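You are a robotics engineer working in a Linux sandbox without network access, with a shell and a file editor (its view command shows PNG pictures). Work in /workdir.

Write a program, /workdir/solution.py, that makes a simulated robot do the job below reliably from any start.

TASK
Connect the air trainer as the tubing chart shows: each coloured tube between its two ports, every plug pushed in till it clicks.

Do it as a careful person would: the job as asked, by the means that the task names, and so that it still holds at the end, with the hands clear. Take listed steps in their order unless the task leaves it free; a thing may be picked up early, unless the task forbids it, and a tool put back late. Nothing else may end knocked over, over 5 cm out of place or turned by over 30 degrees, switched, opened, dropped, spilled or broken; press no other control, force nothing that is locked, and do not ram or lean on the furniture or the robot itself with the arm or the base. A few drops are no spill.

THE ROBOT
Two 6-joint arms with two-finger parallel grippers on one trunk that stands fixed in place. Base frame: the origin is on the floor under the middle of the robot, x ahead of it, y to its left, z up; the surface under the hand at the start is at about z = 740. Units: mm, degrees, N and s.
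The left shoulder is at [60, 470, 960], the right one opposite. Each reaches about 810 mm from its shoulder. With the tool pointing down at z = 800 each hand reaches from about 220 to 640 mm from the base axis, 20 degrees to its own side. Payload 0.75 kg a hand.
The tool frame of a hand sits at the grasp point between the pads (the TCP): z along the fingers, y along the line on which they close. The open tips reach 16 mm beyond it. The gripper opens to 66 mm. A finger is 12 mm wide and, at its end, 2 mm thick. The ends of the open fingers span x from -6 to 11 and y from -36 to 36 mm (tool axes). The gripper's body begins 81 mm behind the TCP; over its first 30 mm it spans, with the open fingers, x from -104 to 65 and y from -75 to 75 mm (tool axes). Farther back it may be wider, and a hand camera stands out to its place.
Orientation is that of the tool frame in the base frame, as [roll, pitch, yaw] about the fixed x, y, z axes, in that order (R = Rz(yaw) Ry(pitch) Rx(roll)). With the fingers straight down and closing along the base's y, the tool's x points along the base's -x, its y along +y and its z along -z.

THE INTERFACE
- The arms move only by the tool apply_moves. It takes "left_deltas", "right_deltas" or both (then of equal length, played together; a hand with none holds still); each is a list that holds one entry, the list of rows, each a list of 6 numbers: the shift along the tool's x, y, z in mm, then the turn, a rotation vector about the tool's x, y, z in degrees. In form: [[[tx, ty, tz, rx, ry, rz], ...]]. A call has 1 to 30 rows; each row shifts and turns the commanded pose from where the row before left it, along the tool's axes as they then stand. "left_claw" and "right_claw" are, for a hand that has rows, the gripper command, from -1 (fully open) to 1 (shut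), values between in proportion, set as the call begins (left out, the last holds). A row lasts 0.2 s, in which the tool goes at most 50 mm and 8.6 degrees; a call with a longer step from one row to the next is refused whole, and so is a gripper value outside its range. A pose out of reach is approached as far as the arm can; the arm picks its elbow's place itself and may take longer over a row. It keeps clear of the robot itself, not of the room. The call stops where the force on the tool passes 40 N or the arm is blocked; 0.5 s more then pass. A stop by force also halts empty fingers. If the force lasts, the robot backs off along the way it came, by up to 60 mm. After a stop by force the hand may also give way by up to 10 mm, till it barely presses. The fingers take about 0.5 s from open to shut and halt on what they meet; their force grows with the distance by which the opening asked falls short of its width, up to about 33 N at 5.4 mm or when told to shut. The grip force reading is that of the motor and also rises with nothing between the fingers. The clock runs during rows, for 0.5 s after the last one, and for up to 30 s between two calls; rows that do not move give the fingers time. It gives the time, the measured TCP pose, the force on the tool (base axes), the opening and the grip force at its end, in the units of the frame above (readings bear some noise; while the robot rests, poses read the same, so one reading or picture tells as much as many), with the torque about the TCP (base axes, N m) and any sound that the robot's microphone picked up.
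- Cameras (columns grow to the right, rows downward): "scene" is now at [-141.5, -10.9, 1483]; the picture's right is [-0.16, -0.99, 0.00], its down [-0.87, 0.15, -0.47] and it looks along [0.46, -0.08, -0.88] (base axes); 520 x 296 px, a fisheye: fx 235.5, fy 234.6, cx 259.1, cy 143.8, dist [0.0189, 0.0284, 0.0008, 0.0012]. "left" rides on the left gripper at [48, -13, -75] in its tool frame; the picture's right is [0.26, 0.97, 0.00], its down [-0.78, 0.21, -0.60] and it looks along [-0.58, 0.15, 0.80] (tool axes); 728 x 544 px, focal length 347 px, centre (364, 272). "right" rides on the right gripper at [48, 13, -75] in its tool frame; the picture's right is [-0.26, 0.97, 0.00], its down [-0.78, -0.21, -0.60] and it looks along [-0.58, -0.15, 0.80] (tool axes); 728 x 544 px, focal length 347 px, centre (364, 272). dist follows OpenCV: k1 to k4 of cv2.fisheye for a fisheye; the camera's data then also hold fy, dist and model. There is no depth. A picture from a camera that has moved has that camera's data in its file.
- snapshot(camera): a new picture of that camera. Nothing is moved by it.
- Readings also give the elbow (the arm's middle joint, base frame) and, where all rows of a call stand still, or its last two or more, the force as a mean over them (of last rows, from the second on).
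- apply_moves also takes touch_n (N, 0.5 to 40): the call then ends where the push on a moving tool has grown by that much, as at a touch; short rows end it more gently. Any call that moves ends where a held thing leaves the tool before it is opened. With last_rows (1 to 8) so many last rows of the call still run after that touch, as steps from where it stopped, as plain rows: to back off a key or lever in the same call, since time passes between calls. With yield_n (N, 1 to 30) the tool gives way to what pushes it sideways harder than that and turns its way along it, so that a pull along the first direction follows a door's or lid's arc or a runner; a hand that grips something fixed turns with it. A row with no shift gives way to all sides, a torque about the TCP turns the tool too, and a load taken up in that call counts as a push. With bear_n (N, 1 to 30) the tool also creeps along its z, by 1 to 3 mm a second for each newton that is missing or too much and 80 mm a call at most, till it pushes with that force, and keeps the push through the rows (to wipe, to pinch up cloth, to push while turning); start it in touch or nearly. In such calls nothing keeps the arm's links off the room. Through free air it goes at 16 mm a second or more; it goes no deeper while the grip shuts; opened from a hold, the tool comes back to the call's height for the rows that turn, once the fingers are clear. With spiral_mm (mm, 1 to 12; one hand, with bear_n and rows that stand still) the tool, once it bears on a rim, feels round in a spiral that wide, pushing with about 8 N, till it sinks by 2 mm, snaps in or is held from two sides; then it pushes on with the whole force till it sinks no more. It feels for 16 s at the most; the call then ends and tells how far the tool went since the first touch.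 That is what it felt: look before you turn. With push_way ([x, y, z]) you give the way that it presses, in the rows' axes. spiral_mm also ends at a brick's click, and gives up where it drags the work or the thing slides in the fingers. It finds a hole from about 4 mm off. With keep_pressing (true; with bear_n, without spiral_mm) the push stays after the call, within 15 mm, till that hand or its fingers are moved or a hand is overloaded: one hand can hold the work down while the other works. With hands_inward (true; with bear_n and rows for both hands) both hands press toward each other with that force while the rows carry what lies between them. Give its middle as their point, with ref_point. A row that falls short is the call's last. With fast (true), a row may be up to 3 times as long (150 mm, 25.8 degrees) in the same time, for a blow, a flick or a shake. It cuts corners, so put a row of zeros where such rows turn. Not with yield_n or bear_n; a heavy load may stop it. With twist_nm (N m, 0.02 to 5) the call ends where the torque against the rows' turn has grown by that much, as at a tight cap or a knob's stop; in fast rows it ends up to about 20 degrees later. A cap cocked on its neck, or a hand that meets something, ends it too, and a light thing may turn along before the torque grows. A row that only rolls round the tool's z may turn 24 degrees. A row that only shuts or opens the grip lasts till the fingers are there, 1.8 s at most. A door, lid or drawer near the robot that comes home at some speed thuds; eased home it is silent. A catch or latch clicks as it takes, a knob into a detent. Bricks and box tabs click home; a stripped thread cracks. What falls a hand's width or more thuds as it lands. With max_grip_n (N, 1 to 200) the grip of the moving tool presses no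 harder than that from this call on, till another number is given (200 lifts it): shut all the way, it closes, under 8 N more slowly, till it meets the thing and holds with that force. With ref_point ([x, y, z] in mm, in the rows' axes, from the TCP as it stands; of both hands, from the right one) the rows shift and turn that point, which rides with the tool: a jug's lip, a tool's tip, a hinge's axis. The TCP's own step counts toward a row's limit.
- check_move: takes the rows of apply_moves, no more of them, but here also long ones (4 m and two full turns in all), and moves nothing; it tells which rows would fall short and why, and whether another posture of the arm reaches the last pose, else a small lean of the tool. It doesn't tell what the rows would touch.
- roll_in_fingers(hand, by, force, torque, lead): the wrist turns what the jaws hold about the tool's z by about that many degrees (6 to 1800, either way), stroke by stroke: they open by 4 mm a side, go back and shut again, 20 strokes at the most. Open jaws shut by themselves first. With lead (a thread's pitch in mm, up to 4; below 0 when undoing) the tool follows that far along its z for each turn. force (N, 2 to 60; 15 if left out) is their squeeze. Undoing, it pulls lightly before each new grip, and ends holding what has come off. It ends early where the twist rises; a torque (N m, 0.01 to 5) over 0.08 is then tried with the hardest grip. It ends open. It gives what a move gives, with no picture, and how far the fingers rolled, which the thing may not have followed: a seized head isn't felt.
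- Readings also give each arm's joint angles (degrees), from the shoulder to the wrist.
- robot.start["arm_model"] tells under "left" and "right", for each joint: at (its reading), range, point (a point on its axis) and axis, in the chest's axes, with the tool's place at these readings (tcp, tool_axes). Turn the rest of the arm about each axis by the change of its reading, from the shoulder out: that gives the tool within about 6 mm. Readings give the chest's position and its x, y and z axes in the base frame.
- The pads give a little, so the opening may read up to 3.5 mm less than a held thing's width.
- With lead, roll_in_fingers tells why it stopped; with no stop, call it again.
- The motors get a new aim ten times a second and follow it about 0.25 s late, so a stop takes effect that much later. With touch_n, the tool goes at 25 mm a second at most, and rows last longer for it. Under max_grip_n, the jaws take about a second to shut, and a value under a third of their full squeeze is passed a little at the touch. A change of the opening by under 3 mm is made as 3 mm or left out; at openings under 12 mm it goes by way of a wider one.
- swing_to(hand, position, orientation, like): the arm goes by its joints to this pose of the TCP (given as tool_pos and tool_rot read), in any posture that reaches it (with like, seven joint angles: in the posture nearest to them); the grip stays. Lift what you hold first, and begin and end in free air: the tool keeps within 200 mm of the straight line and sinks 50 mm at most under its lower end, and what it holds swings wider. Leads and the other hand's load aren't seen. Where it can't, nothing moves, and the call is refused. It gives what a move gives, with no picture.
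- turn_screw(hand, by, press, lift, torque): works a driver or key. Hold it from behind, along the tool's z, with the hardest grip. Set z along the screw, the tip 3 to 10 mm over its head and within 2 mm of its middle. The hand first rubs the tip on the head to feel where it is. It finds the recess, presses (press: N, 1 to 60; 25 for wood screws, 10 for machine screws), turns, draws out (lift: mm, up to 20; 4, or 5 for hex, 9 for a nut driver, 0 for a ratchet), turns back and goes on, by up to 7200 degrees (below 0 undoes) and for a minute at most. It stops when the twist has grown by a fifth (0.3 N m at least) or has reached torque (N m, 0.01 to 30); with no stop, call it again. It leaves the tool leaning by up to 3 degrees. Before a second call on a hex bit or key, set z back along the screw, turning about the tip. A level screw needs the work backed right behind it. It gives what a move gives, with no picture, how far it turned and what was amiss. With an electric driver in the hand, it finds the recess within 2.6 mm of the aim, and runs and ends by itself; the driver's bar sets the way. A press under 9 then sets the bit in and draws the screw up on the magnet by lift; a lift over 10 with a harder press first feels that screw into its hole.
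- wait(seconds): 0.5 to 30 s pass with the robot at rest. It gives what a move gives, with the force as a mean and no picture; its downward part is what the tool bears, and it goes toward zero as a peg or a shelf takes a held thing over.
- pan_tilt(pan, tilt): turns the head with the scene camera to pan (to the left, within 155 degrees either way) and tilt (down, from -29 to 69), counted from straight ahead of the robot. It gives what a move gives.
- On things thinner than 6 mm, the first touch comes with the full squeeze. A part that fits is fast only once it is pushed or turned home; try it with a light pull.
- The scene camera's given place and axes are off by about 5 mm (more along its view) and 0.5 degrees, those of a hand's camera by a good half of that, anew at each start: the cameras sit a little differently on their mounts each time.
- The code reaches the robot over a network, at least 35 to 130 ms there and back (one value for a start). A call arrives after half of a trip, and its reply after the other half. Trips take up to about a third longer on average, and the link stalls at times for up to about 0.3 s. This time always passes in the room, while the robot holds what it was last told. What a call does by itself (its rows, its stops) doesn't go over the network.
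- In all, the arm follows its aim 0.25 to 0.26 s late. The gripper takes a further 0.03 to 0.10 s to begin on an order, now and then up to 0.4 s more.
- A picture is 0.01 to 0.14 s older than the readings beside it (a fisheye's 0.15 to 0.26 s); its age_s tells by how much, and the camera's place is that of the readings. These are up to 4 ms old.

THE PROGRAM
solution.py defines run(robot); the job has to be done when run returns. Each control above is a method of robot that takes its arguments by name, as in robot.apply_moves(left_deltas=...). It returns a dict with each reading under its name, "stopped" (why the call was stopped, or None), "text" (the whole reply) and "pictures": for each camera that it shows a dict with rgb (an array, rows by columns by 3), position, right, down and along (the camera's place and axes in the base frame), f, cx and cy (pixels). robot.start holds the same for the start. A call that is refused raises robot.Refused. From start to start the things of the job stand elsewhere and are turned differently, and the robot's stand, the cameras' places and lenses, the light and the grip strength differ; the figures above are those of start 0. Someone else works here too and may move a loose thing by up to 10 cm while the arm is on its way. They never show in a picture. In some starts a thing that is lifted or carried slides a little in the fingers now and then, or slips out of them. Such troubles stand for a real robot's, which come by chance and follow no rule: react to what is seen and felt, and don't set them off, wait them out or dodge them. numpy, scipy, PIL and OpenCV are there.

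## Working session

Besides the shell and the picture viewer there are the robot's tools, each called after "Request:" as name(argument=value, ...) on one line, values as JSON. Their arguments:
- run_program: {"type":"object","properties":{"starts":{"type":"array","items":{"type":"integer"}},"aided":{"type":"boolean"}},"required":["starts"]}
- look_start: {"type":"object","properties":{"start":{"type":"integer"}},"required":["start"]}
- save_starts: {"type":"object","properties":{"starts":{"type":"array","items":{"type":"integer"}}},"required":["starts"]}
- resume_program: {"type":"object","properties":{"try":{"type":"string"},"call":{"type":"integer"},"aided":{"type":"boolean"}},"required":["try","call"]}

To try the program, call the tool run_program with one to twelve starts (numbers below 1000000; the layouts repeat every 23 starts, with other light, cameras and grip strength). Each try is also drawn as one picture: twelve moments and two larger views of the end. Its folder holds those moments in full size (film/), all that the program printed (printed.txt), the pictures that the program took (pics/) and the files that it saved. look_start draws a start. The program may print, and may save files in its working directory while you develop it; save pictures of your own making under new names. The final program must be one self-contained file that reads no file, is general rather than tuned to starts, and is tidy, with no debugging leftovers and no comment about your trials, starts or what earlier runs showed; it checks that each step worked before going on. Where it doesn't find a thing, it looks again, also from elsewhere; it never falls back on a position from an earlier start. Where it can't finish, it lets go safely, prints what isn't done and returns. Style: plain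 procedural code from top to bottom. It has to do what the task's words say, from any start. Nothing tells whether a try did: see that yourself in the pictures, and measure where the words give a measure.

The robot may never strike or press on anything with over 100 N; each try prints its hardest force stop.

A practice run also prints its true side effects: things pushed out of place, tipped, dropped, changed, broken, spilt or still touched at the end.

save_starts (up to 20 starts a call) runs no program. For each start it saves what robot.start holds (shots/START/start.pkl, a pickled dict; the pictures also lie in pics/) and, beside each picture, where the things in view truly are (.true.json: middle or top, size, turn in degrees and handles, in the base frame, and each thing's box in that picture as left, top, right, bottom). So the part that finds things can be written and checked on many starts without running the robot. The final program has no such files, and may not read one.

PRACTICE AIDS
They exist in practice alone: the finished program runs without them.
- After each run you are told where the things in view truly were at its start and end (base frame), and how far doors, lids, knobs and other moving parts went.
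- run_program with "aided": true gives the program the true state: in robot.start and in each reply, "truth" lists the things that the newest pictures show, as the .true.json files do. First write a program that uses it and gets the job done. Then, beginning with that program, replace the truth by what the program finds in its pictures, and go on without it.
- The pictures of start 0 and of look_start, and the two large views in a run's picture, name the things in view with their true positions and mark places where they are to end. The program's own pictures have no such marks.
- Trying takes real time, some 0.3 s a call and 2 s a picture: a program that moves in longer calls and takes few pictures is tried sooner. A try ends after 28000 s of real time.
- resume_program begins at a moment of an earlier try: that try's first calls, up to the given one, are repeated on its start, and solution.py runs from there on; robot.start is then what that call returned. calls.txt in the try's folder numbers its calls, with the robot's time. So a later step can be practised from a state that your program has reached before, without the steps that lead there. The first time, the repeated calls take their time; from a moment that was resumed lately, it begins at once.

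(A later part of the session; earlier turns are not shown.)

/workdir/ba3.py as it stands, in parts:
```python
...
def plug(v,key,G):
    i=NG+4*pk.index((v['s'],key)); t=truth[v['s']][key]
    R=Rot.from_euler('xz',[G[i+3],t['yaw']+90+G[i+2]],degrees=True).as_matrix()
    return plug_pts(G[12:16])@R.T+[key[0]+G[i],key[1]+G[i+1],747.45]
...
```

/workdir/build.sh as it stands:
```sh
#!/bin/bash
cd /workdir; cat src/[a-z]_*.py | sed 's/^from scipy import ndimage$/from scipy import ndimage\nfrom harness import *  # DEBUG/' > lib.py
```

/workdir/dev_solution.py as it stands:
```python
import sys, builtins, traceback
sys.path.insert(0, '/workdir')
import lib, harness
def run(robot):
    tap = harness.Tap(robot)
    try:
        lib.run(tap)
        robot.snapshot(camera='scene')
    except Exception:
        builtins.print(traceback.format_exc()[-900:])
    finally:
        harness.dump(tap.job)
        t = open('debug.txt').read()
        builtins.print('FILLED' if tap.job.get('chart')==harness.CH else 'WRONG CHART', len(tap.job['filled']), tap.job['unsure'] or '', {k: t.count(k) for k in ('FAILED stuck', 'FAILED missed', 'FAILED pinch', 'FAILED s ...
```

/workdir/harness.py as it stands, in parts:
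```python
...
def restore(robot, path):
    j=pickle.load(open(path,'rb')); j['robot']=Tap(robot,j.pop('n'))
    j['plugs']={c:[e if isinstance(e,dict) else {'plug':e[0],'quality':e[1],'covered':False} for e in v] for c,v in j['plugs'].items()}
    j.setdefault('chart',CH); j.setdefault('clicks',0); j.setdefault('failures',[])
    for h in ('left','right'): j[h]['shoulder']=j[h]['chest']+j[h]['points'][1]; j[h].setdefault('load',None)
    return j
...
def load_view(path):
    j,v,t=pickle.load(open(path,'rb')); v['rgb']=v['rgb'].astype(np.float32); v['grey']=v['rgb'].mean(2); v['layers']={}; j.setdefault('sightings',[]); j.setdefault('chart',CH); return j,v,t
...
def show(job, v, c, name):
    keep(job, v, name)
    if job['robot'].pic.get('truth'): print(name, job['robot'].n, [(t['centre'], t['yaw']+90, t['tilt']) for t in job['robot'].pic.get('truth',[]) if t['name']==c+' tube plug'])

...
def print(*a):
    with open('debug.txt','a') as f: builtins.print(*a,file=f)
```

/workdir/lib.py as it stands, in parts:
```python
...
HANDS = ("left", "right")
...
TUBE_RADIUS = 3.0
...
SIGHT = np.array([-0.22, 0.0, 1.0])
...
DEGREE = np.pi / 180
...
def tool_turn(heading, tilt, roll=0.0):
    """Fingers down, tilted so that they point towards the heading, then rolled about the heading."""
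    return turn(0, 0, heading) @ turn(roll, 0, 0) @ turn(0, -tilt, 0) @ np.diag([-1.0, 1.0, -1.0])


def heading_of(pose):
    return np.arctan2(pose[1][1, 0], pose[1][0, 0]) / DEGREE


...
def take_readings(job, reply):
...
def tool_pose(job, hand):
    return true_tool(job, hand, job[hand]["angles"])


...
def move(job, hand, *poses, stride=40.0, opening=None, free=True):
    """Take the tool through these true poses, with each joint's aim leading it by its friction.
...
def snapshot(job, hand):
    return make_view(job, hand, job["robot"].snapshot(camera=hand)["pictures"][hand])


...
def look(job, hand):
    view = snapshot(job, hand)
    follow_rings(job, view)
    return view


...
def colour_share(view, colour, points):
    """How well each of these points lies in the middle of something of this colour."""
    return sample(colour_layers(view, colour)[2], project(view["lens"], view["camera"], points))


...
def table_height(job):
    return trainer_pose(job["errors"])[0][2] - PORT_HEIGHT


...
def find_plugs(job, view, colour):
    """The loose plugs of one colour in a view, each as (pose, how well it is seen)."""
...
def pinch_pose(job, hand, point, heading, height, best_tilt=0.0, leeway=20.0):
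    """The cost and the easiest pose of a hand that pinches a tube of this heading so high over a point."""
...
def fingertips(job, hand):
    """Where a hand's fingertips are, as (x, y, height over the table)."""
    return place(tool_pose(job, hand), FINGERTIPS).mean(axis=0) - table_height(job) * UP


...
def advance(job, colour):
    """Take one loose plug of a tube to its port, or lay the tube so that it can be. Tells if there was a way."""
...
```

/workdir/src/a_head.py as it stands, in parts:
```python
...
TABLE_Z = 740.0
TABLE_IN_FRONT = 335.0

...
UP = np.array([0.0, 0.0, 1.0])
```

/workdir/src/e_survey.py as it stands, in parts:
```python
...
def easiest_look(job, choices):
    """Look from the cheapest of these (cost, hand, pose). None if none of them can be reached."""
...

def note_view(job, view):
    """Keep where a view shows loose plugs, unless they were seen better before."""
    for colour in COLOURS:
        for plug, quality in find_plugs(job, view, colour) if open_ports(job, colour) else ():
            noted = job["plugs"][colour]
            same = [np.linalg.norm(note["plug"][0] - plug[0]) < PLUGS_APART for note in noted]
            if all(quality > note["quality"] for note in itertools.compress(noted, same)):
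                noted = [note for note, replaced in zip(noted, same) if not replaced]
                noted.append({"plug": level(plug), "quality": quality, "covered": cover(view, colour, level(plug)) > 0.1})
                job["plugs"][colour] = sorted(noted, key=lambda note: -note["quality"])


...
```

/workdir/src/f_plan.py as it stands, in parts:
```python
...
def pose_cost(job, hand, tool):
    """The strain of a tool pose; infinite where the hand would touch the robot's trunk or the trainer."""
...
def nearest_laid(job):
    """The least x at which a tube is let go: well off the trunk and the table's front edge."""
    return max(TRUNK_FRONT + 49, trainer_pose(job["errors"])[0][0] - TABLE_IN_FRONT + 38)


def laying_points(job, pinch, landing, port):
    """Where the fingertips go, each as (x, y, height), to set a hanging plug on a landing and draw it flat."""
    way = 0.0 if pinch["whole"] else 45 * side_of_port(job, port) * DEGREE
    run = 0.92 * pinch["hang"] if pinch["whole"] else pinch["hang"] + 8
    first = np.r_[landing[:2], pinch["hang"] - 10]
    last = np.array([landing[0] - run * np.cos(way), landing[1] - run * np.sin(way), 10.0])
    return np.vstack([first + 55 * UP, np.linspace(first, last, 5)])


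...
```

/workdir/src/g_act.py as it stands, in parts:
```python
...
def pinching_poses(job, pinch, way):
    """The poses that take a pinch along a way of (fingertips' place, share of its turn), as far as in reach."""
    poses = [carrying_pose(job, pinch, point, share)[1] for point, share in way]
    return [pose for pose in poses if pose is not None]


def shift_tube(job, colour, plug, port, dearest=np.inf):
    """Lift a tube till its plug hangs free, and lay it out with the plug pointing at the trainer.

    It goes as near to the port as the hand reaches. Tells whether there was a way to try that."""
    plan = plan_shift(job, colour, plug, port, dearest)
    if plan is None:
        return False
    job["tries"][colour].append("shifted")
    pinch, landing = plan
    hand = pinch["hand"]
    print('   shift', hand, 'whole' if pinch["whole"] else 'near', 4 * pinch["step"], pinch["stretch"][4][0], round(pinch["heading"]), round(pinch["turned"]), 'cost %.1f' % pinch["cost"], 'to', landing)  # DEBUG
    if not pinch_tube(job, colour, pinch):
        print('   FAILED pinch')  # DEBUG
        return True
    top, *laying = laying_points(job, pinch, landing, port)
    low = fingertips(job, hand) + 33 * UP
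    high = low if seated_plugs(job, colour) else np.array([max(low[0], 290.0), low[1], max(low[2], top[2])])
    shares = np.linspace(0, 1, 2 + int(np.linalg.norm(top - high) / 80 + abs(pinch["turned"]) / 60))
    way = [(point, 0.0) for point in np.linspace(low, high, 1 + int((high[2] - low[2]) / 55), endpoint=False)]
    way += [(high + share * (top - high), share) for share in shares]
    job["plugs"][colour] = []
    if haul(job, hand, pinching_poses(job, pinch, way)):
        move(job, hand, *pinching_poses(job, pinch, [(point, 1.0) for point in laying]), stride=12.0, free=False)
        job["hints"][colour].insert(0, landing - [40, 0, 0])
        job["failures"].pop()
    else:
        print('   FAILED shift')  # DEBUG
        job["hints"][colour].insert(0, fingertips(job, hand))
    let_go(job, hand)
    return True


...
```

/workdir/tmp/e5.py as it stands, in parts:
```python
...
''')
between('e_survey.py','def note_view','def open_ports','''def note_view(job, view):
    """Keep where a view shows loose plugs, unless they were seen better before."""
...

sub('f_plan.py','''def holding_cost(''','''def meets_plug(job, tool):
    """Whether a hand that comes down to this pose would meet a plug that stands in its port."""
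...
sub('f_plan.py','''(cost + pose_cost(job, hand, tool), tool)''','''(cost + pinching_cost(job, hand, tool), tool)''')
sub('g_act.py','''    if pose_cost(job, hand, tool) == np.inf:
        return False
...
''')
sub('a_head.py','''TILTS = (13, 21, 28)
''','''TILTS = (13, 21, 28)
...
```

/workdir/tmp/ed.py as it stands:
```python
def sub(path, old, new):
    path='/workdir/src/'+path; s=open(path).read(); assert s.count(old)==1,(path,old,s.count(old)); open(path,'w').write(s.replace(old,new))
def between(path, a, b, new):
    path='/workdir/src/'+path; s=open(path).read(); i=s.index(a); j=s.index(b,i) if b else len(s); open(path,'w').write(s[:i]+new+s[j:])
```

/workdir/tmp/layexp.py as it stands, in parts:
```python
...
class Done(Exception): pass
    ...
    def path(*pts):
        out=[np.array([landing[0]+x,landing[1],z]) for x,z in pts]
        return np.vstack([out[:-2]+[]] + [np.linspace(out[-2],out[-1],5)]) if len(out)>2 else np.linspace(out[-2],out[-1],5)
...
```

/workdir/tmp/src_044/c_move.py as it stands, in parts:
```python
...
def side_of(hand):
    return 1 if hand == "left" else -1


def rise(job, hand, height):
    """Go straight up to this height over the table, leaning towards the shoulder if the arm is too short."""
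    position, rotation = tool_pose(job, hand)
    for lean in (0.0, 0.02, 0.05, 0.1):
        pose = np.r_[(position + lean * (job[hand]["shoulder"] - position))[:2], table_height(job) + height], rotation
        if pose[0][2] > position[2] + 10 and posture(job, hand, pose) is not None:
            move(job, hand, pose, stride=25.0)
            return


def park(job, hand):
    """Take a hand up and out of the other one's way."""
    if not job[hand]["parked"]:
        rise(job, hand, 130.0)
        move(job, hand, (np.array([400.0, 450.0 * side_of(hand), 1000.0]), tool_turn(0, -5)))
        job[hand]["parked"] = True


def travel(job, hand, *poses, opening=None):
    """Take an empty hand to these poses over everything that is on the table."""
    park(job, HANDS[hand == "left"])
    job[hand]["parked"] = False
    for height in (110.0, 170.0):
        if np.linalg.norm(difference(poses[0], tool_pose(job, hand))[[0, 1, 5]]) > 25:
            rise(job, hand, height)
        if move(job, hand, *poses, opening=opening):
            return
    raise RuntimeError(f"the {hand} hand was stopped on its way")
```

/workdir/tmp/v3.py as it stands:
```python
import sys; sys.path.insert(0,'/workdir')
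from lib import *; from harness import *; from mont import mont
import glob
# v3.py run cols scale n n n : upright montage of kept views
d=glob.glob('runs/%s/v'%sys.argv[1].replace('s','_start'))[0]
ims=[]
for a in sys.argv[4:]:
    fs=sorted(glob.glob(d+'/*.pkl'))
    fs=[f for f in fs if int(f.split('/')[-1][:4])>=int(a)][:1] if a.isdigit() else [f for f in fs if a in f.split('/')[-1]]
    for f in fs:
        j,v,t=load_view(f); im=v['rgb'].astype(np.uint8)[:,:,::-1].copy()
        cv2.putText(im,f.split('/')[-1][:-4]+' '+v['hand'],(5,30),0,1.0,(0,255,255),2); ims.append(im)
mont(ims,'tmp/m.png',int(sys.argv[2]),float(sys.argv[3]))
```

View /workdir/tmp/m.png

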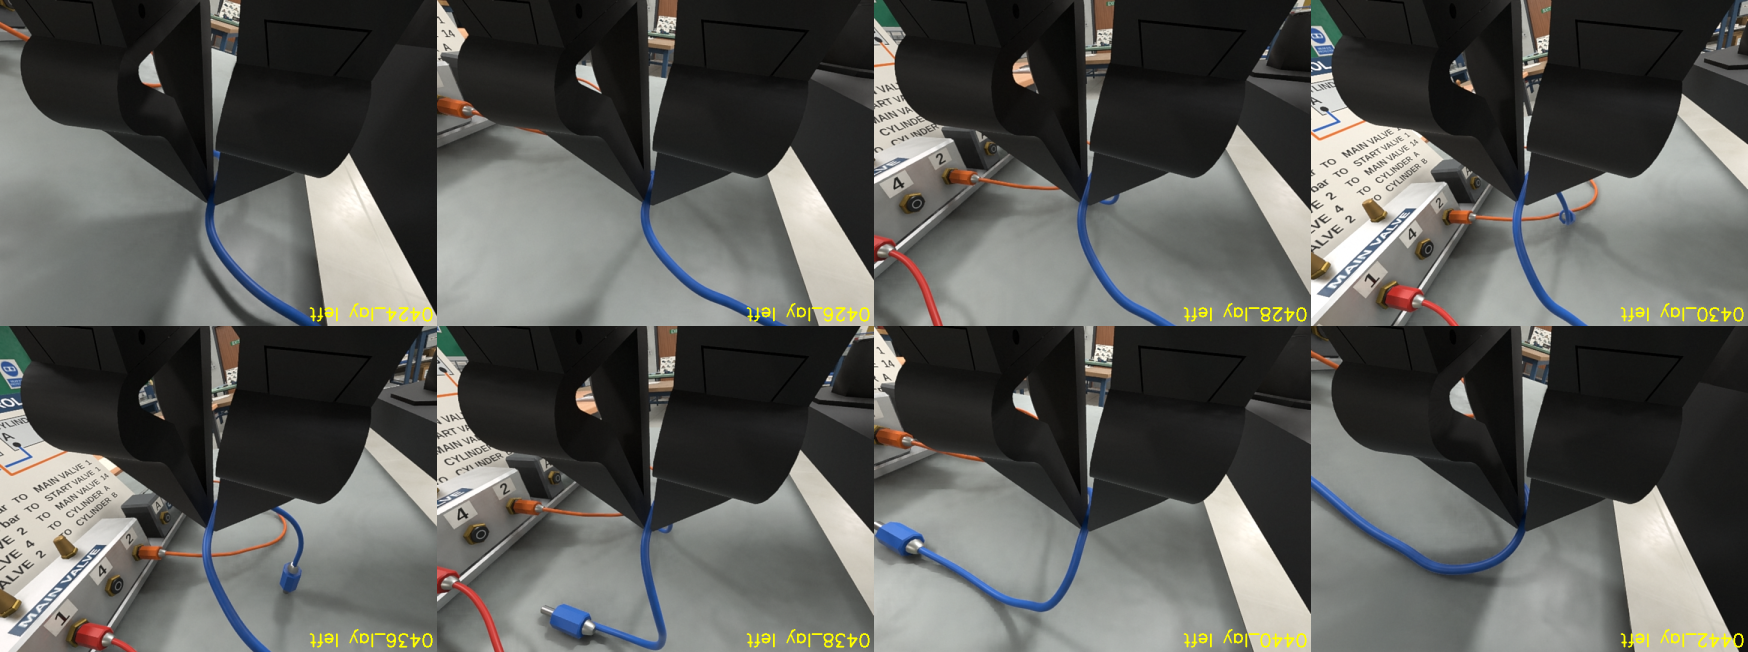

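```bash
cd /workdir && cat > tmp/pb.py <<'E'
import sys; sys.path.insert(0,'/workdir')
from lib import *; from harness import *
import glob, builtins
for f in sorted(glob.glob(sys.argv[1]+'/v/*lay*.pkl')):
    j,v,t=load_view(f); hand=v['hand']
    p=fingertips(j,hand)
    xs=np.arange(-10,-61,-5.)
    pts=np.array([[(p[0]+x,p[1]+y,table_height(j)+TUBE_RADIUS) for y in range(-120,121,2)] for x in xs])
    builtins.print(f[-12:], p.round(), np.round(colour_share(v,sys.argv[2],pts).max(axis=1),1))
E
python3 tmp/pb.py runs/068_start98 blue
```

```text
0424_lay.pkl [ 251. -116.   13.] [1.  1.  1.  1.  1.  1.  1.  1.  1.  0.2 0. ]
0426_lay.pkl [ 294. -115.   57.] [1. 1. 1. 1. 1. 1. 1. 1. 1. 1. 1.]
0428_lay.pkl [ 337. -113.   99.] [1.  1.  1.  1.  1.  1.  1.  1.  1.  0.1 0. ]
0430_lay.pkl [ 379. -111.  133.] [1.  0.9 0.  0.  0.  0.  0.  0.  0.  0.  0. ]
0436_lay.pkl [ 376. -114.  142.] [0.6 0.  0.9 1.  1.  1.  0.9 0.6 0.  0.  0. ]
0438_lay.pkl [ 337. -115.  100.] [0. 0. 0. 0. 0. 0. 0. 0. 0. 0. 0.]
0440_lay.pkl [ 293. -115.   59.] [0. 0. 0. 0. 0. 0. 0. 0. 0. 0. 0.]
0442_lay.pkl [ 252. -115.   17.] [0. 0. 0. 0. 0. 0. 0. 0. 0. 0. 0.]
```

```bash
cd /workdir && cat > tmp/e1.py <<'E'
import sys; sys.path.insert(0,'tmp'); from ed import *
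sub('a_head.py','TABLE_IN_FRONT = 335.0','TABLE_IN_FRONT = 325.0')
sub('f_plan.py','- TABLE_IN_FRONT + 38)','- TABLE_IN_FRONT + 35)')
sub('g_act.py','''def shift_tube(job, colour, plug, port, dearest=np.inf):''','''def runs_back(job, hand, colour):
    """Whether a tube that is held by its middle, low over the table, has an end that runs back to the front edge."""
    strip = [[(x, y, TUBE_RADIUS) for y in range(-120, 121, 2)] for x in range(-40, -19, 5)]
    under = fingertips(job, hand) * [1, 1, 0] + table_height(job) * UP
    view = look(job, hand)
    show(job, view, colour, 'lay')  # DEBUG
    return colour_share(view, colour, under + strip).max(axis=1).mean() > 0.7


def lay_out(job, colour, pinch, points):
    """Let a hanging tube stop swinging and draw it flat through these points; again if an end falls backwards."""
    hand, poses = pinch["hand"], pinching_poses(job, pinch, [(point, 1.0) for point in points])
    for tries_left in (2, 1, 0):
        take_readings(job, job["robot"].wait(seconds=12))
        move(job, hand, *poses, stride=12.0, free=False)
        if not (tries_left and pinch["whole"] and runs_back(job, hand, colour)):
            break
        print('   BACKWARD')  # DEBUG
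        move(job, hand, *poses[::-1], stride=12.0, free=False)


def shift_tube(job, colour, plug, port, dearest=np.inf):''')
sub('g_act.py','''    top, *laying = laying_points(job, pinch, landing, port)
    low = fingertips(job, hand) + 33 * UP
''','''    laying = laying_points(job, pinch, landing, port)
    low, top = fingertips(job, hand) + 33 * UP, laying[0]
''')
sub('g_act.py','''        move(job, hand, *pinching_poses(job, pinch, [(point, 1.0) for point in laying]), stride=12.0, free=False)
''','''        lay_out(job, colour, pinch, laying)
''')
E
python3 tmp/e1.py && ./build.sh && sed -i "s/'CAUGHT', 'CHART'/'CAUGHT', 'CHART', 'BACKWARD'/" dev_solution.py && tmp/resume.sh 059_start98 392
```

```text
(no output)
```

Request:
resume_program(try="059_start98", call=392)

```text
start 98: the program ran to its end; ended at 813 s after 305 calls; force stops 0; side effects: none; picture: runs/069_start98/film.png
truly, at the start (base frame, mm): red link tube middle [297.0, -66.0, 744.0]; red tube plug middle [381.0, 58.0, 748.0], turned -62.0 degrees; red tube plug middle [446.0, -73.0, 747.0], turned -66.0 degrees; green link tube middle [362.0, 51.0, 743.0]; green tube plug middle [424.0, 123.0, 747.0], turned -62.0 degrees; green tube plug middle [457.0, 63.0, 747.0], turned -62.0 degrees; yellow link tube middle [370.0, -334.0, 743.0]; yellow tube plug middle [461.0, -361.0, 747.0], turned -127.0 degrees; yellow tube plug middle [420.0, -415.0, 747.0], turned -127.0 degrees; blue link tube middle [382.0, 180.0, 743.0]; blue tube plug middle [437.0, 263.0, 747.0], turned -54.0 degrees; blue tube plug middle [477.0, 208.0, 747.0], turned -54.0 degrees; orange link tube middle [329.0, -142.0, 744.0]; orange tube plug middle [442.0, -138.0, 748.0], turned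 -104.0 degrees; orange tube plug middle [421.0, -202.0, 747.0], turned -105.0 degrees; start valve button middle [567.0, 63.0, 830.0], slid to -0.0 (shut 0.0, open 5.0)
truly, at the end (base frame, mm): red link tube middle [402.0, 67.0, 757.0]; red tube plug middle [509.0, 222.0, 780.0], turned -90.0 degrees; green link tube middle [423.0, 129.0, 765.0]; green tube plug middle [509.0, 168.0, 780.0], turned -90.0 degrees; green tube plug middle [509.0, 88.0, 780.0], turned -90.0 degrees; yellow link tube middle [422.0, -3.0, 770.0]; yellow tube plug middle [509.0, 37.0, 780.0], turned -90.0 degrees; yellow tube plug middle [509.0, -41.0, 780.0], turned -90.0 degrees; orange link tube middle [412.0, -265.0, 761.0]; orange tube plug middle [509.0, -179.0, 780.0], turned -90.0 degrees; orange tube plug middle [509.0, -353.0, 780.0], turned -90.0 degrees
truly, parts that move: start valve button slides from 0 (shut) to 5 (open) mm: -0 at the start, -0 to -0 on the way, -0 at the end
FILLED 8 set()
```

```bash
cd /workdir && head -70 runs/069_start98/debug.txt | cut -c1-220; python3 tmp/v3.py 069s98 4 0.6 lay
```

```text
checkpoint c392 at call 392
blue call 395 [(array([475., 202., 750.]), 37, 8), (array([436., 258., 748.]), 35, 6)] []
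   traced 47 plans 3 crossing 26
   shift left whole 136 [344.3 132.9 742.6] 324 -54 cost 0.2 to [ 435.1 -115.7  739.6]
   aside (array([-0.3, -0.4,  0. ]), np.float64(1.0))
   shut 2.3 miss [ 0.   1.2  0.4  0.3  0.1 -0. ]
   haul [393.3 -18.8 987.5] lag 3.0 [-4.5  8.6 -2.7]
   haul [408.5 -65.2 987.9] lag 2.6 [  4.4 -10.2   0.5]
checkpoint c426 at call 426
  [call 428]  thud, thud
blue NOT FOUND
checkpoint c473 at call 473
   check [0, 1, 2, 3] {0: 15.8, 1: 16.5, 2: 17.0, 3: 16.9, 4: None}
   check [4, 5, 6, 7] {3: 16.6, 4: 16.4, 5: 16.4, 6: 0.0, 7: 16.1}
   check [8, 9] {8: 0.0, 9: 15.1, 7: 14.8}
checkpoint c480 at call 480
blue NOT FOUND
checkpoint c527 at call 527
   check [0, 1, 2, 3] {0: 15.5, 1: 16.1, 2: 16.3, 3: 16.0, 4: None}
   check [4, 5, 6, 7] {3: 15.2, 4: 15.2, 5: 15.3, 6: 0.0, 7: 15.5}
   check [8, 9] {8: 0.0, 9: 15.4, 7: 15.1}
checkpoint c534 at call 534
blue NOT FOUND
checkpoint c581 at call 581
   check [0, 1, 2, 3] {0: 15.3, 1: 15.9, 2: 16.3, 3: 16.0, 4: None}
   check [4, 5, 6, 7] {3: 14.5, 4: 14.4, 5: 14.7, 6: 0.0, 7: 14.7}
   check [8, 9] {8: 0.0, 9: 16.0, 7: 15.2}
checkpoint c588 at call 588
blue NOT FOUND
checkpoint c635 at call 635
   check [0, 1, 2, 3] {0: 15.0, 1: 15.8, 2: 16.3, 3: 16.3, 4: None}
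   check [4, 5, 6, 7] {3: 16.4, 4: 16.3, 5: 16.5, 6: 0.0, 7: 16.5}
   check [8, 9] {8: 0.0, 9: 15.6, 7: 15.3}
checkpoint c642 at call 642
blue NOT FOUND
checkpoint c689 at call 689
   check [0, 1, 2, 3] {0: 15.2, 1: 15.7, 2: 16.0, 3: 15.8, 4: None}
   check [4, 5, 6, 7] {3: 15.5, 4: 15.5, 5: 15.8, 6: 0.0, 7: 15.9}
   check [8, 9] {8: 0.0, 9: 15.8, 7: 15.5}
```

View /workdir/tmp/m.png

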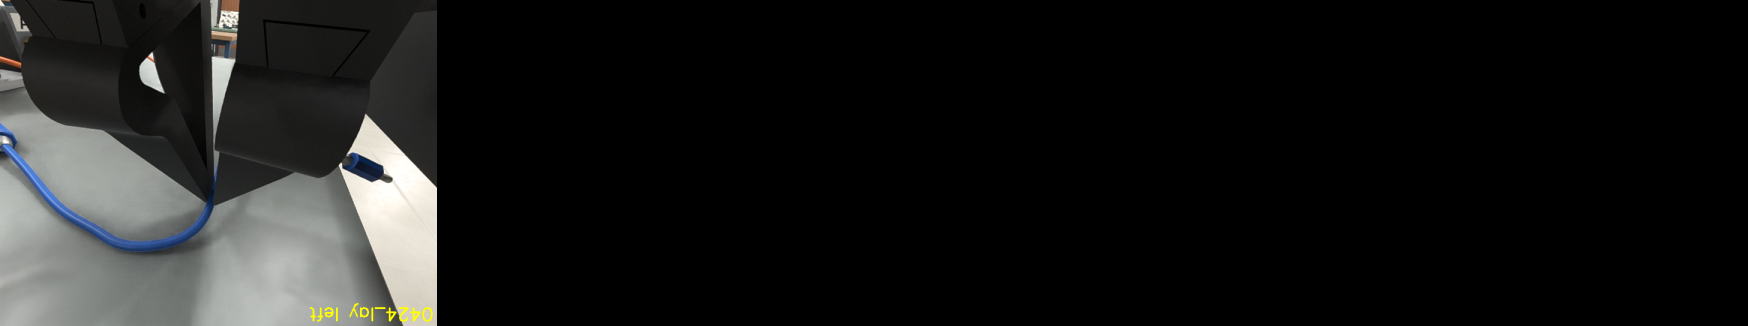

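```bash
cd /workdir && grep -n -E "^ *(41[5-9]|42[0-8]) " runs/069_start98/calls.txt | cut -c1-150; cat > solution.py <<'P'
import sys, builtins, traceback, pickle
sys.path.insert(0, '/workdir')
import lib, harness, numpy as np
from lib import *
def plugs(job):
    pl=[]; tube=None
    for cam in ('scene','left','right'):
        r=job['robot'].snapshot(camera=cam); t2=r.get('truth',[])
        pl+=[t for t in t2 if t['name']=='blue tube plug' and all(np.linalg.norm(np.array(t['centre'])-p['centre'])>8 for p in pl)]
        tube=tube or [t for t in t2 if t['name']=='blue link tube']
    return [(np.round(t['centre']).tolist(), int(t['yaw']+90), t['tilt']) for t in pl], tube and tube[0]
def run(robot):
    job = harness.restore(robot, '/workdir/runs/059_start98/c392.pkl')
    job['robot'].n=422
    try:
        take_readings(job, robot.start)
        hand='left'
        job[hand]['aim']=job[hand]['angles']+job[hand]['drift']
        job['right']['aim']=job['right']['angles']+job['right']['drift']
        t=tool_pose(job,hand)
        builtins.print(fingertips(job,hand), np.round(t[1],2).tolist())
        move(job,'right',(np.array([330.,-380,900]),tool_turn(80,55)))
        for k in range(3):
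            builtins.print(plugs(job)); job['robot'].wait(seconds=0.5)
    except Exception:
        builtins.print(traceback.format_exc()[-900:])
P
```

```text
415:415 476.9 s apply_moves
416:416 478.0 s apply_moves
417:417 479.2 s apply_moves
418:418 480.4 s apply_moves
419:419 481.6 s apply_moves
420:420 482.8 s apply_moves
421:421 495.4 s wait
422:422 501.9 s apply_moves
423:423 502.7 s apply_moves
424:424 502.8 s snapshot
425:425 504.2 s apply_moves
426:426 505.7 s apply_moves
427:427 506.9 s apply_moves
428:428 511.3 s apply_moves
```

Request:
resume_program(try="069_start98", call=421, aided=true)

```text
start 98: the program ran to its end; ended at 503 s after 13 calls; force stops 0; side effects: blue link is still touched; picture: runs/070_start98/film.png
truly, at the start (base frame, mm): red link tube middle [297.0, -66.0, 744.0]; red tube plug middle [381.0, 58.0, 748.0], turned -62.0 degrees; red tube plug middle [446.0, -73.0, 747.0], turned -66.0 degrees; green link tube middle [362.0, 51.0, 743.0]; green tube plug middle [424.0, 123.0, 747.0], turned -62.0 degrees; green tube plug middle [457.0, 63.0, 747.0], turned -62.0 degrees; yellow link tube middle [370.0, -334.0, 743.0]; yellow tube plug middle [461.0, -361.0, 747.0], turned -127.0 degrees; yellow tube plug middle [420.0, -415.0, 747.0], turned -127.0 degrees; blue link tube middle [382.0, 180.0, 743.0]; blue tube plug middle [437.0, 263.0, 747.0], turned -54.0 degrees; blue tube plug middle [477.0, 208.0, 747.0], turned -54.0 degrees; orange link tube middle [329.0, -142.0, 744.0]; orange tube plug middle [442.0, -138.0, 748.0], turned -104.0 degrees; orange tube plug middle [421.0, -202.0, 747.0], turned -105.0 degrees; start valve button middle [567.0, 63.0, 830.0], slid to -0.0 (shut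 0.0, open 5.0)
truly, at the end (base frame, mm): red link tube middle [402.0, 67.0, 757.0]; red tube plug middle [509.0, 222.0, 780.0], turned -90.0 degrees; red tube plug middle [509.0, -87.0, 780.0], turned -90.0 degrees; green link tube middle [423.0, 129.0, 765.0]; green tube plug middle [509.0, 168.0, 780.0], turned -90.0 degrees; green tube plug middle [509.0, 88.0, 780.0], turned -90.0 degrees; yellow link tube middle [422.0, -3.0, 770.0]; yellow tube plug middle [509.0, 37.0, 780.0], turned -90.0 degrees; yellow tube plug middle [509.0, -41.0, 780.0], turned -90.0 degrees; blue link tube middle [438.0, -115.0, 913.0]; blue tube plug middle [444.0, -102.0, 802.0], turned -104.0 degrees; blue tube plug middle [431.0, -147.0, 838.0], turned -106.0 degrees; orange link tube middle [412.0, -265.0, 761.0]; orange tube plug middle [509.0, -179.0, 780.0], turned -90.0 degrees; orange tube plug middle [509.0, -353.0, 780.0], turned -90.0 degrees; tubing chart middle [759.0, -149.0, 873.0], turned -90.0 degrees
truly, parts that move: start valve button slides from 0 (shut) to 5 (open) mm: -0 at the start, -0 to -0 on the way, -0 at the end
[ 441.2 -114.5  234.3] [[0.24, 0.86, 0.44], [0.87, 0.01, -0.5], [-0.43, 0.5, -0.75]]
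([([427.0, -146.0, 839.0], -16, 4), ([441.0, -101.0, 802.0], -14, 4)], {'name': 'blue link tube', 'centre': [436.0, -114.0, 913.0], 'corners': [[427.0, -145.0, 861.0], [428.0, -145.0, 866.0], [444.0, -87.0, 937.0], [444.0, -87.0, 933.0]], 'top_z': 979.0})
([([445.0, -102.0, 802.0], -13, 3), ([431.0, -147.0, 839.0], -15, 3)], {'name': 'blue link tube', 'centre': [439.0, -115.0, 913.0], 'corners': [[430.0, -144.0, 914.0], [432.0, -147.0, 861.0], [445.0, -87.0, 937.0], [445.0, -87.0, 937.0]], 'top_z': 979.0})
([([438.0, -100.0, 802.0], -14, 5), ([427.0, -146.0, 838.0], -16, 4)], {'name': 'blue link tube', 'centre': [436.0, -114.0, 913.0], 'corners': [[428.0, -146.0, 861.0], [428.0, -146.0, 866.0], [444.0, -87.0, 937.0], [444.0, -87.0, 933.0]], 'top_z': 979.0})
```

```bash
cd /workdir && cat > tmp/lx.py <<'P'
import sys, builtins, traceback, pickle
sys.path.insert(0, '/workdir')
import lib, harness, numpy as np
from lib import *
def plugs(job, cams=('right','scene','left'), colour='blue'):
    pl=[]
    for cam in cams:
        r=job['robot'].snapshot(camera=cam); t2=r.get('truth',[])
        pl+=[t for t in t2 if t['name']==colour+' tube plug' and all(np.linalg.norm(np.array(t['centre'])-p['centre'])>8 for p in pl)]
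        if len(pl)==2: break
    return sorted([(np.round(t['centre']).astype(int).tolist(), int(t['yaw']+90), int(t['tilt'])) for t in pl], key=lambda p:p[0][1])
def setup(robot, ck='/workdir/runs/059_start98/c392.pkl'):
    job = harness.restore(robot, ck)
    take_readings(job, robot.start)
    for h in HANDS: job[h]['aim']=job[h]['angles']+job[h]['drift']
    return job
P
cat > solution.py <<'P'
import sys; sys.path.insert(0,'/workdir/tmp')
from lx import *
def run(robot):
    job=setup(robot); hand='left'
    try:
        move(job,'right',(np.array([330.,-400,880]),tool_turn(90,55)))
        job['robot'].wait(seconds=10)
        def P(x,z): return pinch_pose(job,hand,np.array([435.1+x,-115.7,0]),-90,z,0,10)[1]
        pts=[(0,205),(0,190),(0,175)]+[(-170*s,175-165*s) for s in np.linspace(0,1,12)[1:]]
        for x,z in pts:
            move(job,hand,P(x,z),stride=12.0,free=False)
            builtins.print(fingertips(job,hand).round(), plugs(job))
    except Exception:
        builtins.print(traceback.format_exc()[-900:])
P
```

```text
(no output)
```

Request:
resume_program(try="069_start98", call=421, aided=true)

```text
start 98: the program ran to its end; ended at 526 s after 30 calls; force stops 0; side effects: blue link is still touched; picture: runs/071_start98/film.png
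truly, at the start (base frame, mm): red link tube middle [297.0, -66.0, 744.0]; red tube plug middle [381.0, 58.0, 748.0], turned -62.0 degrees; red tube plug middle [446.0, -73.0, 747.0], turned -66.0 degrees; green link tube middle [362.0, 51.0, 743.0]; green tube plug middle [424.0, 123.0, 747.0], turned -62.0 degrees; green tube plug middle [457.0, 63.0, 747.0], turned -62.0 degrees; yellow link tube middle [370.0, -334.0, 743.0]; yellow tube plug middle [461.0, -361.0, 747.0], turned -127.0 degrees; yellow tube plug middle [420.0, -415.0, 747.0], turned -127.0 degrees; blue link tube middle [382.0, 180.0, 743.0]; blue tube plug middle [437.0, 263.0, 747.0], turned -54.0 degrees; blue tube plug middle [477.0, 208.0, 747.0], turned -54.0 degrees; orange link tube middle [329.0, -142.0, 744.0]; orange tube plug middle [442.0, -138.0, 748.0], turned -104.0 degrees; orange tube plug middle [421.0, -202.0, 747.0], turned -105.0 degrees; start valve button middle [567.0, 63.0, 830.0], slid to -0.0 (shut 0.0, open 5.0)
truly, at the end (base frame, mm): red link tube middle [402.0, 67.0, 757.0]; red tube plug middle [509.0, -87.0, 780.0], turned -90.0 degrees; green link tube middle [423.0, 129.0, 765.0]; yellow link tube middle [422.0, -3.0, 770.0]; yellow tube plug middle [509.0, 37.0, 780.0], turned -90.0 degrees; yellow tube plug middle [509.0, -41.0, 780.0], turned -90.0 degrees; blue link tube middle [314.0, -128.0, 746.0]; blue tube plug middle [424.0, -120.0, 748.0], turned -112.0 degrees; blue tube plug middle [321.0, -257.0, 748.0], turned -172.0 degrees; orange link tube middle [412.0, -265.0, 761.0]; orange tube plug middle [509.0, -179.0, 780.0], turned -90.0 degrees; orange tube plug middle [509.0, -353.0, 780.0], turned -90.0 degrees
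truly, parts that move: start valve button slides from 0 (shut) to 5 (open) mm: -0 at the start, -0 to -0 on the way, -0 at the end
[ 433. -114.  201.] [([417, -142, 805], -17, 4), ([430, -97, 769], -15, 5)]
[ 432. -115.  188.] [([421, -145, 792], -16, 2), ([438, -100, 765], -14, 1)]
[ 433. -115.  177.] [([411, -145, 781], -17, 5), ([433, -88, 762], -18, 33)]
[ 414. -118.  161.] [([414, -139, 765], -11, 9), ([425, -88, 758], -27, 47)]
[ 402. -115.  144.] [([397, -144, 761], -10, 35), ([430, -101, 752], -14, 66)]
[ 387. -116.  129.] [([323, -182, 757], -8, 50), ([477, -137, 751], -19, 70)]
[ 375. -114.  115.] [([307, -200, 757], -5, 52), ([474, -134, 750], -21, 76)]
[ 356. -114.   97.] [([306, -214, 751], 13, 71), ([473, -133, 749], -22, 82)]
[ 341. -115.   84.] [([291, -236, 750], -31, 72), ([463, -133, 749], -24, 87)]
[ 326. -114.   67.] [([291, -251, 750], -28, 73), ([458, -132, 748], -26, 90)]
[ 311. -114.   55.] [([297, -251, 747], 251, 90), ([451, -131, 748], -26, 90)]
[ 298. -112.   40.] [([311, -256, 748], 258, 90), ([444, -129, 748], -26, 90)]
[ 282. -113.   23.] [([314, -259, 748], 263, 90), ([432, -124, 747], -24, 90)]
[ 269. -112.    7.] [([320, -257, 748], -82, 90), ([424, -120, 748], -22, 90)]
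```

```bash
cd /workdir && cat > solution.py <<'P'
import sys; sys.path.insert(0,'/workdir/tmp')
from lx import *
def line(a,b,n): return [tuple(p) for p in np.linspace(a,b,n)]
def run(robot):
    job=setup(robot); hand='left'
    try:
        move(job,'right',(np.array([350.,-420,880]),tool_turn(90,55)))
        def P(x,z): return pinch_pose(job,hand,np.array([435.1+x,-115.7,0]),-90,z,0,10)[1]
        h=185
        V={'A':[([(0,h+45)]+line((0,h-10),(-170,10),5),12)],
           'B':[([(0,h+45),(0,h+10)],12),(line((0,h+10),(-135,45),4),45),([(-170,10)],12)],
           'C':[([(0,h+45),(0,h+10),(-80,h-45)]+line((-80,h-45),(-170,10),4),12)],
           'D':[([(0,h+45),(0,h+10)],12),([(-80,h-45),(-140,50)],45),([(-170,10)],12)],
           'E':[([(0,h+45),(0,h+10)],12),(line((0,h+10),(-135,45),4),25),([(-170,10)],12)]}
        res={k:[] for k in V}
        for rep in range(4):
            for k,parts in V.items():
                job['robot'].wait(seconds=6+0.25*rep)
                for pts,stride in parts:
                    move(job,hand,*[P(*p) for p in pts],stride=stride,free=False)
                res[k].append([(p[0][0],p[0][1]+116,(p[1]+180)%360-180) for p in plugs(job)])
                move(job,hand,*[P(*p) for p in line((-170,10),(0,h+10),4)+[(0,h+45)]],stride=12,free=False)
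        for k,v in res.items(): builtins.print(k,*v)
    except Exception:
        builtins.print(traceback.format_exc()[-900:])
P
```

```text
(no output)
```

Request:
resume_program(try="069_start98", call=421, aided=true)

```text
start 98: the program ran to its end; ended at 914 s after 131 calls; force stops 0; side effects: blue link is still touched; picture: runs/072_start98/film.png
truly, at the start (base frame, mm): red link tube middle [297.0, -66.0, 744.0]; red tube plug middle [381.0, 58.0, 748.0], turned -62.0 degrees; red tube plug middle [446.0, -73.0, 747.0], turned -66.0 degrees; green link tube middle [362.0, 51.0, 743.0]; green tube plug middle [424.0, 123.0, 747.0], turned -62.0 degrees; green tube plug middle [457.0, 63.0, 747.0], turned -62.0 degrees; yellow link tube middle [370.0, -334.0, 743.0]; yellow tube plug middle [461.0, -361.0, 747.0], turned -127.0 degrees; yellow tube plug middle [420.0, -415.0, 747.0], turned -127.0 degrees; blue link tube middle [382.0, 180.0, 743.0]; blue tube plug middle [437.0, 263.0, 747.0], turned -54.0 degrees; blue tube plug middle [477.0, 208.0, 747.0], turned -54.0 degrees; orange link tube middle [329.0, -142.0, 744.0]; orange tube plug middle [442.0, -138.0, 748.0], turned -104.0 degrees; orange tube plug middle [421.0, -202.0, 747.0], turned -105.0 degrees; start valve button middle [567.0, 63.0, 830.0], slid to -0.0 (shut 0.0, open 5.0)
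truly, at the end (base frame, mm): red link tube middle [402.0, 69.0, 757.0]; red tube plug middle [509.0, -87.0, 780.0], turned -90.0 degrees; green link tube middle [423.0, 128.0, 765.0]; yellow link tube middle [422.0, -3.0, 770.0]; yellow tube plug middle [509.0, 37.0, 780.0], turned -90.0 degrees; yellow tube plug middle [509.0, -41.0, 780.0], turned -90.0 degrees; blue link tube middle [424.0, -106.0, 917.0]; blue tube plug middle [431.0, -91.0, 809.0], turned -107.0 degrees; blue tube plug middle [414.0, -133.0, 841.0], turned -107.0 degrees; orange link tube middle [412.0, -265.0, 761.0]; orange tube plug middle [509.0, -179.0, 780.0], turned -90.0 degrees; orange tube plug middle [509.0, -353.0, 780.0], turned -90.0 degrees; tubing chart middle [759.0, -149.0, 873.0], turned -90.0 degrees
truly, parts that move: start valve button slides from 0 (shut) to 5 (open) mm: -0 at the start, -0 to -0 on the way, -0 at the end
A [(406, -38, -36), (410, -13, 9)] [(393, -42, 11), (402, -22, -34)] [(405, -22, 11), (409, -2, -23)] [(398, -25, 12), (404, -2, -25)]
B [(410, -27, 5), (420, 6, -17)] [(407, -20, 11), (413, -2, -22)] [(405, -19, 11), (410, 0, -22)] [(401, -25, 12), (407, 5, -23)]
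C [(410, -38, 0), (419, 6, -19)] [(404, -23, 10), (409, -4, -24)] [(392, -49, -43), (357, -42, 41)] [(395, -38, -38), (363, -30, 42)]
D [(338, -84, -74), (389, -49, 15)] [(404, -24, 10), (413, 8, -17)] [(402, -39, 4), (412, 2, -20)] [(399, -39, 4), (408, 4, -22)]
E [(406, -21, 10), (412, -2, -19)] [(405, -24, 9), (411, 4, -20)] [(404, -29, 8), (412, 15, -16)] [(386, -48, -48), (397, -19, 17)]
```

```bash
cd /workdir && cat > tmp/e2.py <<'E'
import sys; sys.path.insert(0,'tmp'); from ed import *
sub('c_move.py','''def rise(job, hand, height):''','''def other_hand(hand):
    return HANDS[hand == "left"]


def rise(job, hand, height):''')
sub('c_move.py','''    """Take an empty hand to these poses over everything that is on the table."""
    park(job, HANDS[hand == "left"])
''','''    """Take an empty hand to these poses over everything that is on the table, parking the other one if it is idle."""
    if job[other_hand(hand)]["load"] is None:
        park(job, other_hand(hand))
''')
sub('e_survey.py','''def note_view(job, view):''','''def look_across(job, hand, point):
    """A picture of this spot on the table from a hand's own side, which keeps it clear of the other hand."""
    choices, side = [], side_of(hand)
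    for aside, height, heading in itertools.product((260, 300, 340), (290, 250, 210), (90, 75)):
        rotation = tool_turn(-side * heading, (np.arctan2(aside, height) + np.arctan(SIGHT[0])) / DEGREE)
        sight = rotation @ SIGHT
        camera = np.r_[point[:2], table_height(job)] + sight / sight[2] * height
        pose = camera - rotation @ job[hand]["mount"][0], rotation
        choices.append((pose_cost(job, hand, pose) + 5 * aside / height + (90 - heading) / 15, hand, pose))
    return easiest_look(job, choices)


def note_view(job, view):''')
between('g_act.py','def runs_back(','def shift_tube(','''def ends_lie_ahead(job, hand, colour, landing):
    """Whether the other hand sees both plugs of a tube ahead of the fingers that hold it low over the table."""
    view = look_across(job, other_hand(hand), landing - [40, 0, 0])
    view is not None and show(job, view, colour, 'lay')  # DEBUG
    return view is None or sum(plug[0][0] > fingertips(job, hand)[0] for plug, _ in find_plugs(job, view, colour)) > 1


def lay_out(job, colour, pinch, points):
    """Let a hanging tube stop swinging and draw it flat through these points, briskly so that its plugs trail.

    An end that falls backwards would pull a loose tube off the table, so it is then lifted and laid again."""
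    hand, poses = pinch["hand"], pinching_poses(job, pinch, [(point, 1.0) for point in points])
    for tries_left in (2, 1, 0):
        take_readings(job, job["robot"].wait(seconds=8))
        move(job, hand, *poses[:2], stride=12.0, free=False)
        move(job, hand, *poses[2:-1], stride=40.0 if pinch["whole"] else 12.0, free=False)
        move(job, hand, poses[-1], stride=12.0, free=False)
        if not (pinch["whole"] and tries_left) or ends_lie_ahead(job, hand, colour, points[0]):
            break
        print('   BACKWARD')  # DEBUG
        park(job, other_hand(hand))
        move(job, hand, *poses[::-1], stride=12.0, free=False)


''')
sub('f_plan.py','''    first = np.r_[landing[:2], pinch["hang"] - 10]
''','''    first = np.r_[landing[:2], pinch["hang"] + (10 if pinch["whole"] else -10)]
''')
sub('f_plan.py','''    return np.vstack([first + 55 * UP, np.linspace(first, last, 5)])''','''    return np.vstack([np.r_[landing[:2], pinch["hang"] + 45], np.linspace(first, last, 5)])''')
E
cat tmp/ed.py; python3 tmp/e2.py && ./build.sh; grep -n "def shift_tube" src/g_act.py
```

```text
def sub(path, old, new):
    path='/workdir/src/'+path; s=open(path).read(); assert s.count(old)==1,(path,old,s.count(old)); open(path,'w').write(s.replace(old,new))
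def between(path, a, b, new):
    path='/workdir/src/'+path; s=open(path).read(); i=s.index(a); j=s.index(b,i) if b else len(s); open(path,'w').write(s[:i]+new+s[j:])
158:def shift_tube(job, colour, plug, port, dearest=np.inf):
```

```bash
cd /workdir && python3 - <<'E'
import sys; sys.path.insert(0,'tmp'); from ed import *
sub('g_act.py','move(job, hand, poses[-1], stride=12.0, free=False)','move(job, hand, *poses[-1:], stride=12.0, free=False)')
E
./build.sh; cat > tmp/layexp4.py <<'P'
import sys; sys.path.insert(0,'/workdir/tmp')
from lx import *
class Done(Exception): pass
def go(robot, ck, colour, reps):
    job = harness.restore(robot, ck)
    lo=lib.lay_out
    def lay2(job, colour, pinch, points):
        hand=pinch['hand']
        builtins.print(hand,'whole',pinch['whole'],'hang',pinch['hang'],'top',points[0].round())
        poses=pinching_poses(job,pinch,[(p,1.0) for p in points])
        for rep in range(reps):
            n=job['robot'].n
            lo(job,colour,pinch,points)
            pl=plugs(job,(other_hand(hand),'scene',hand),colour)
            builtins.print(job['robot'].n-n,[(p[0][0],int(p[0][1]-points[0][1]),(p[1]+180)%360-180) for p in pl], tool_pose(job,other_hand(hand))[0].round())
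            park(job,other_hand(hand))
            move(job,hand,*poses[::-1],stride=12.0,free=False)
            side=points[0]+[-40,side_of(hand)*(50+7*rep),0]
            move(job,hand,*pinching_poses(job,pinch,[(side,1.0)]),stride=20.0)
            move(job,hand,poses[0],stride=20.0)
        raise Done
    lib.lay_out=lay2
    try: lib.advance(job,colour)
    except Done: pass
    except Exception: builtins.print(traceback.format_exc()[-900:])
P
cat > solution.py <<'P'
import sys; sys.path.insert(0,'/workdir/tmp')
import layexp4
def run(robot): layexp4.go(robot,'/workdir/runs/059_start98/c392.pkl','blue',5)
P
```

```text
(no output)
```

Request:
resume_program(try="059_start98", call=392, aided=true)

```text
start 98: the program ran to its end; ended at 714 s after 107 calls; force stops 0; side effects: blue link is still touched; picture: runs/073_start98/film.png
truly, at the start (base frame, mm): red link tube middle [297.0, -66.0, 744.0]; red tube plug middle [381.0, 58.0, 748.0], turned -62.0 degrees; red tube plug middle [446.0, -73.0, 747.0], turned -66.0 degrees; green link tube middle [362.0, 51.0, 743.0]; green tube plug middle [424.0, 123.0, 747.0], turned -62.0 degrees; green tube plug middle [457.0, 63.0, 747.0], turned -62.0 degrees; yellow link tube middle [370.0, -334.0, 743.0]; yellow tube plug middle [461.0, -361.0, 747.0], turned -127.0 degrees; yellow tube plug middle [420.0, -415.0, 747.0], turned -127.0 degrees; blue link tube middle [382.0, 180.0, 743.0]; blue tube plug middle [437.0, 263.0, 747.0], turned -54.0 degrees; blue tube plug middle [477.0, 208.0, 747.0], turned -54.0 degrees; orange link tube middle [329.0, -142.0, 744.0]; orange tube plug middle [442.0, -138.0, 748.0], turned -104.0 degrees; orange tube plug middle [421.0, -202.0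, 747.0], turned -105.0 degrees; start valve button middle [567.0, 63.0, 830.0], slid to -0.0 (shut 0.0, open 5.0)
truly, at the end (base frame, mm): red link tube middle [402.0, 67.0, 757.0]; green link tube middle [423.0, 129.0, 765.0]; green tube plug middle [509.0, 168.0, 780.0], turned -90.0 degrees; green tube plug middle [509.0, 88.0, 780.0], turned -90.0 degrees; yellow link tube middle [422.0, -3.0, 770.0]; yellow tube plug middle [509.0, 37.0, 780.0], turned -90.0 degrees; blue link tube middle [431.0, -117.0, 917.0]; blue tube plug middle [447.0, -114.0, 809.0], turned -94.0 degrees; orange link tube middle [412.0, -265.0, 761.0]; orange tube plug middle [509.0, -179.0, 780.0], turned -90.0 degrees; orange tube plug middle [509.0, -353.0, 780.0], turned -90.0 degrees; start valve button middle [567.0, 63.0, 830.0], slid to -0.0 (shut 0.0, open 5.0); tubing chart middle [759.0, -149.0, 873.0], turned -90.0 degrees
truly, parts that move: start valve button slides from 0 (shut) to 5 (open) mm: -0 at the start, -0 to -0 on the way, -0 at the end
left whole True hang 185.0 top [ 435. -116.  230.]
7 [(410, -32, 3), (425, -7, -21)] [ 403. -302.  985.]
7 [(410, -33, 0), (427, 10, -13)] [ 405. -301.  984.]
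15 [(410, -33, 2), (427, 6, -13)] [ 404. -302.  984.]
15 [(408, -44, -1), (423, 10, -14)] [ 403. -299.  984.]
15 [(408, -32, 7), (424, 4, -14)] [ 402. -299.  983.]
```

```bash
cd /workdir && python3 tmp/v3.py 073s98 4 0.6 lay; cat > tmp/pb.py <<'E'
import sys; sys.path.insert(0,'/workdir')
from lib import *; from harness import *
import glob, builtins
for f in sorted(glob.glob(sys.argv[1]+'/v/*lay*.pkl')):
    j,v,t=load_view(f)
    builtins.print(f[-12:], v['camera'][0].round(), [(p[0].round(), round(heading_of(p)), round(q,2)) for p,q in find_plugs(j,v,sys.argv[2])])
E
python3 tmp/pb.py runs/073_start98 blue
```

```text
0426_lay.pkl [ 395. -377. 1029.] [(array([ 407., -151.,  747.]), 3, np.float64(1.1)), (array([ 422., -125.,  746.]), -19, np.float64(1.2))]
0437_lay.pkl [ 397. -376. 1028.] [(array([ 407., -152.,  748.]), -1, np.float64(1.3)), (array([ 424., -108.,  748.]), -14, np.float64(1.2))]
0448_lay.pkl [ 395. -379. 1027.] [(array([ 406., -156.,  748.]), -2, np.float64(1.3))]
0456_lay.pkl [ 396. -377. 1028.] [(array([ 406., -151.,  747.]), 2, np.float64(1.11)), (array([ 424., -111.,  747.]), -14, np.float64(1.2))]
0467_lay.pkl [ 396. -376. 1029.] [(array([ 408., -150.,  748.]), 2, np.float64(1.11))]
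0475_lay.pkl [ 395. -375. 1028.] [(array([ 405., -163.,  749.]), -2, np.float64(1.3)), (array([ 420., -108.,  748.]), -15, np.float64(1.2))]
0486_lay.pkl [ 396. -377. 1028.] [(array([ 404., -146.,  748.]), 8, np.float64(1.11))]
0494_lay.pkl [ 394. -374. 1027.] [(array([ 404., -152.,  748.]), 8, np.float64(1.11)), (array([ 420., -114.,  748.]), -15, np.float64(1.2))]
```

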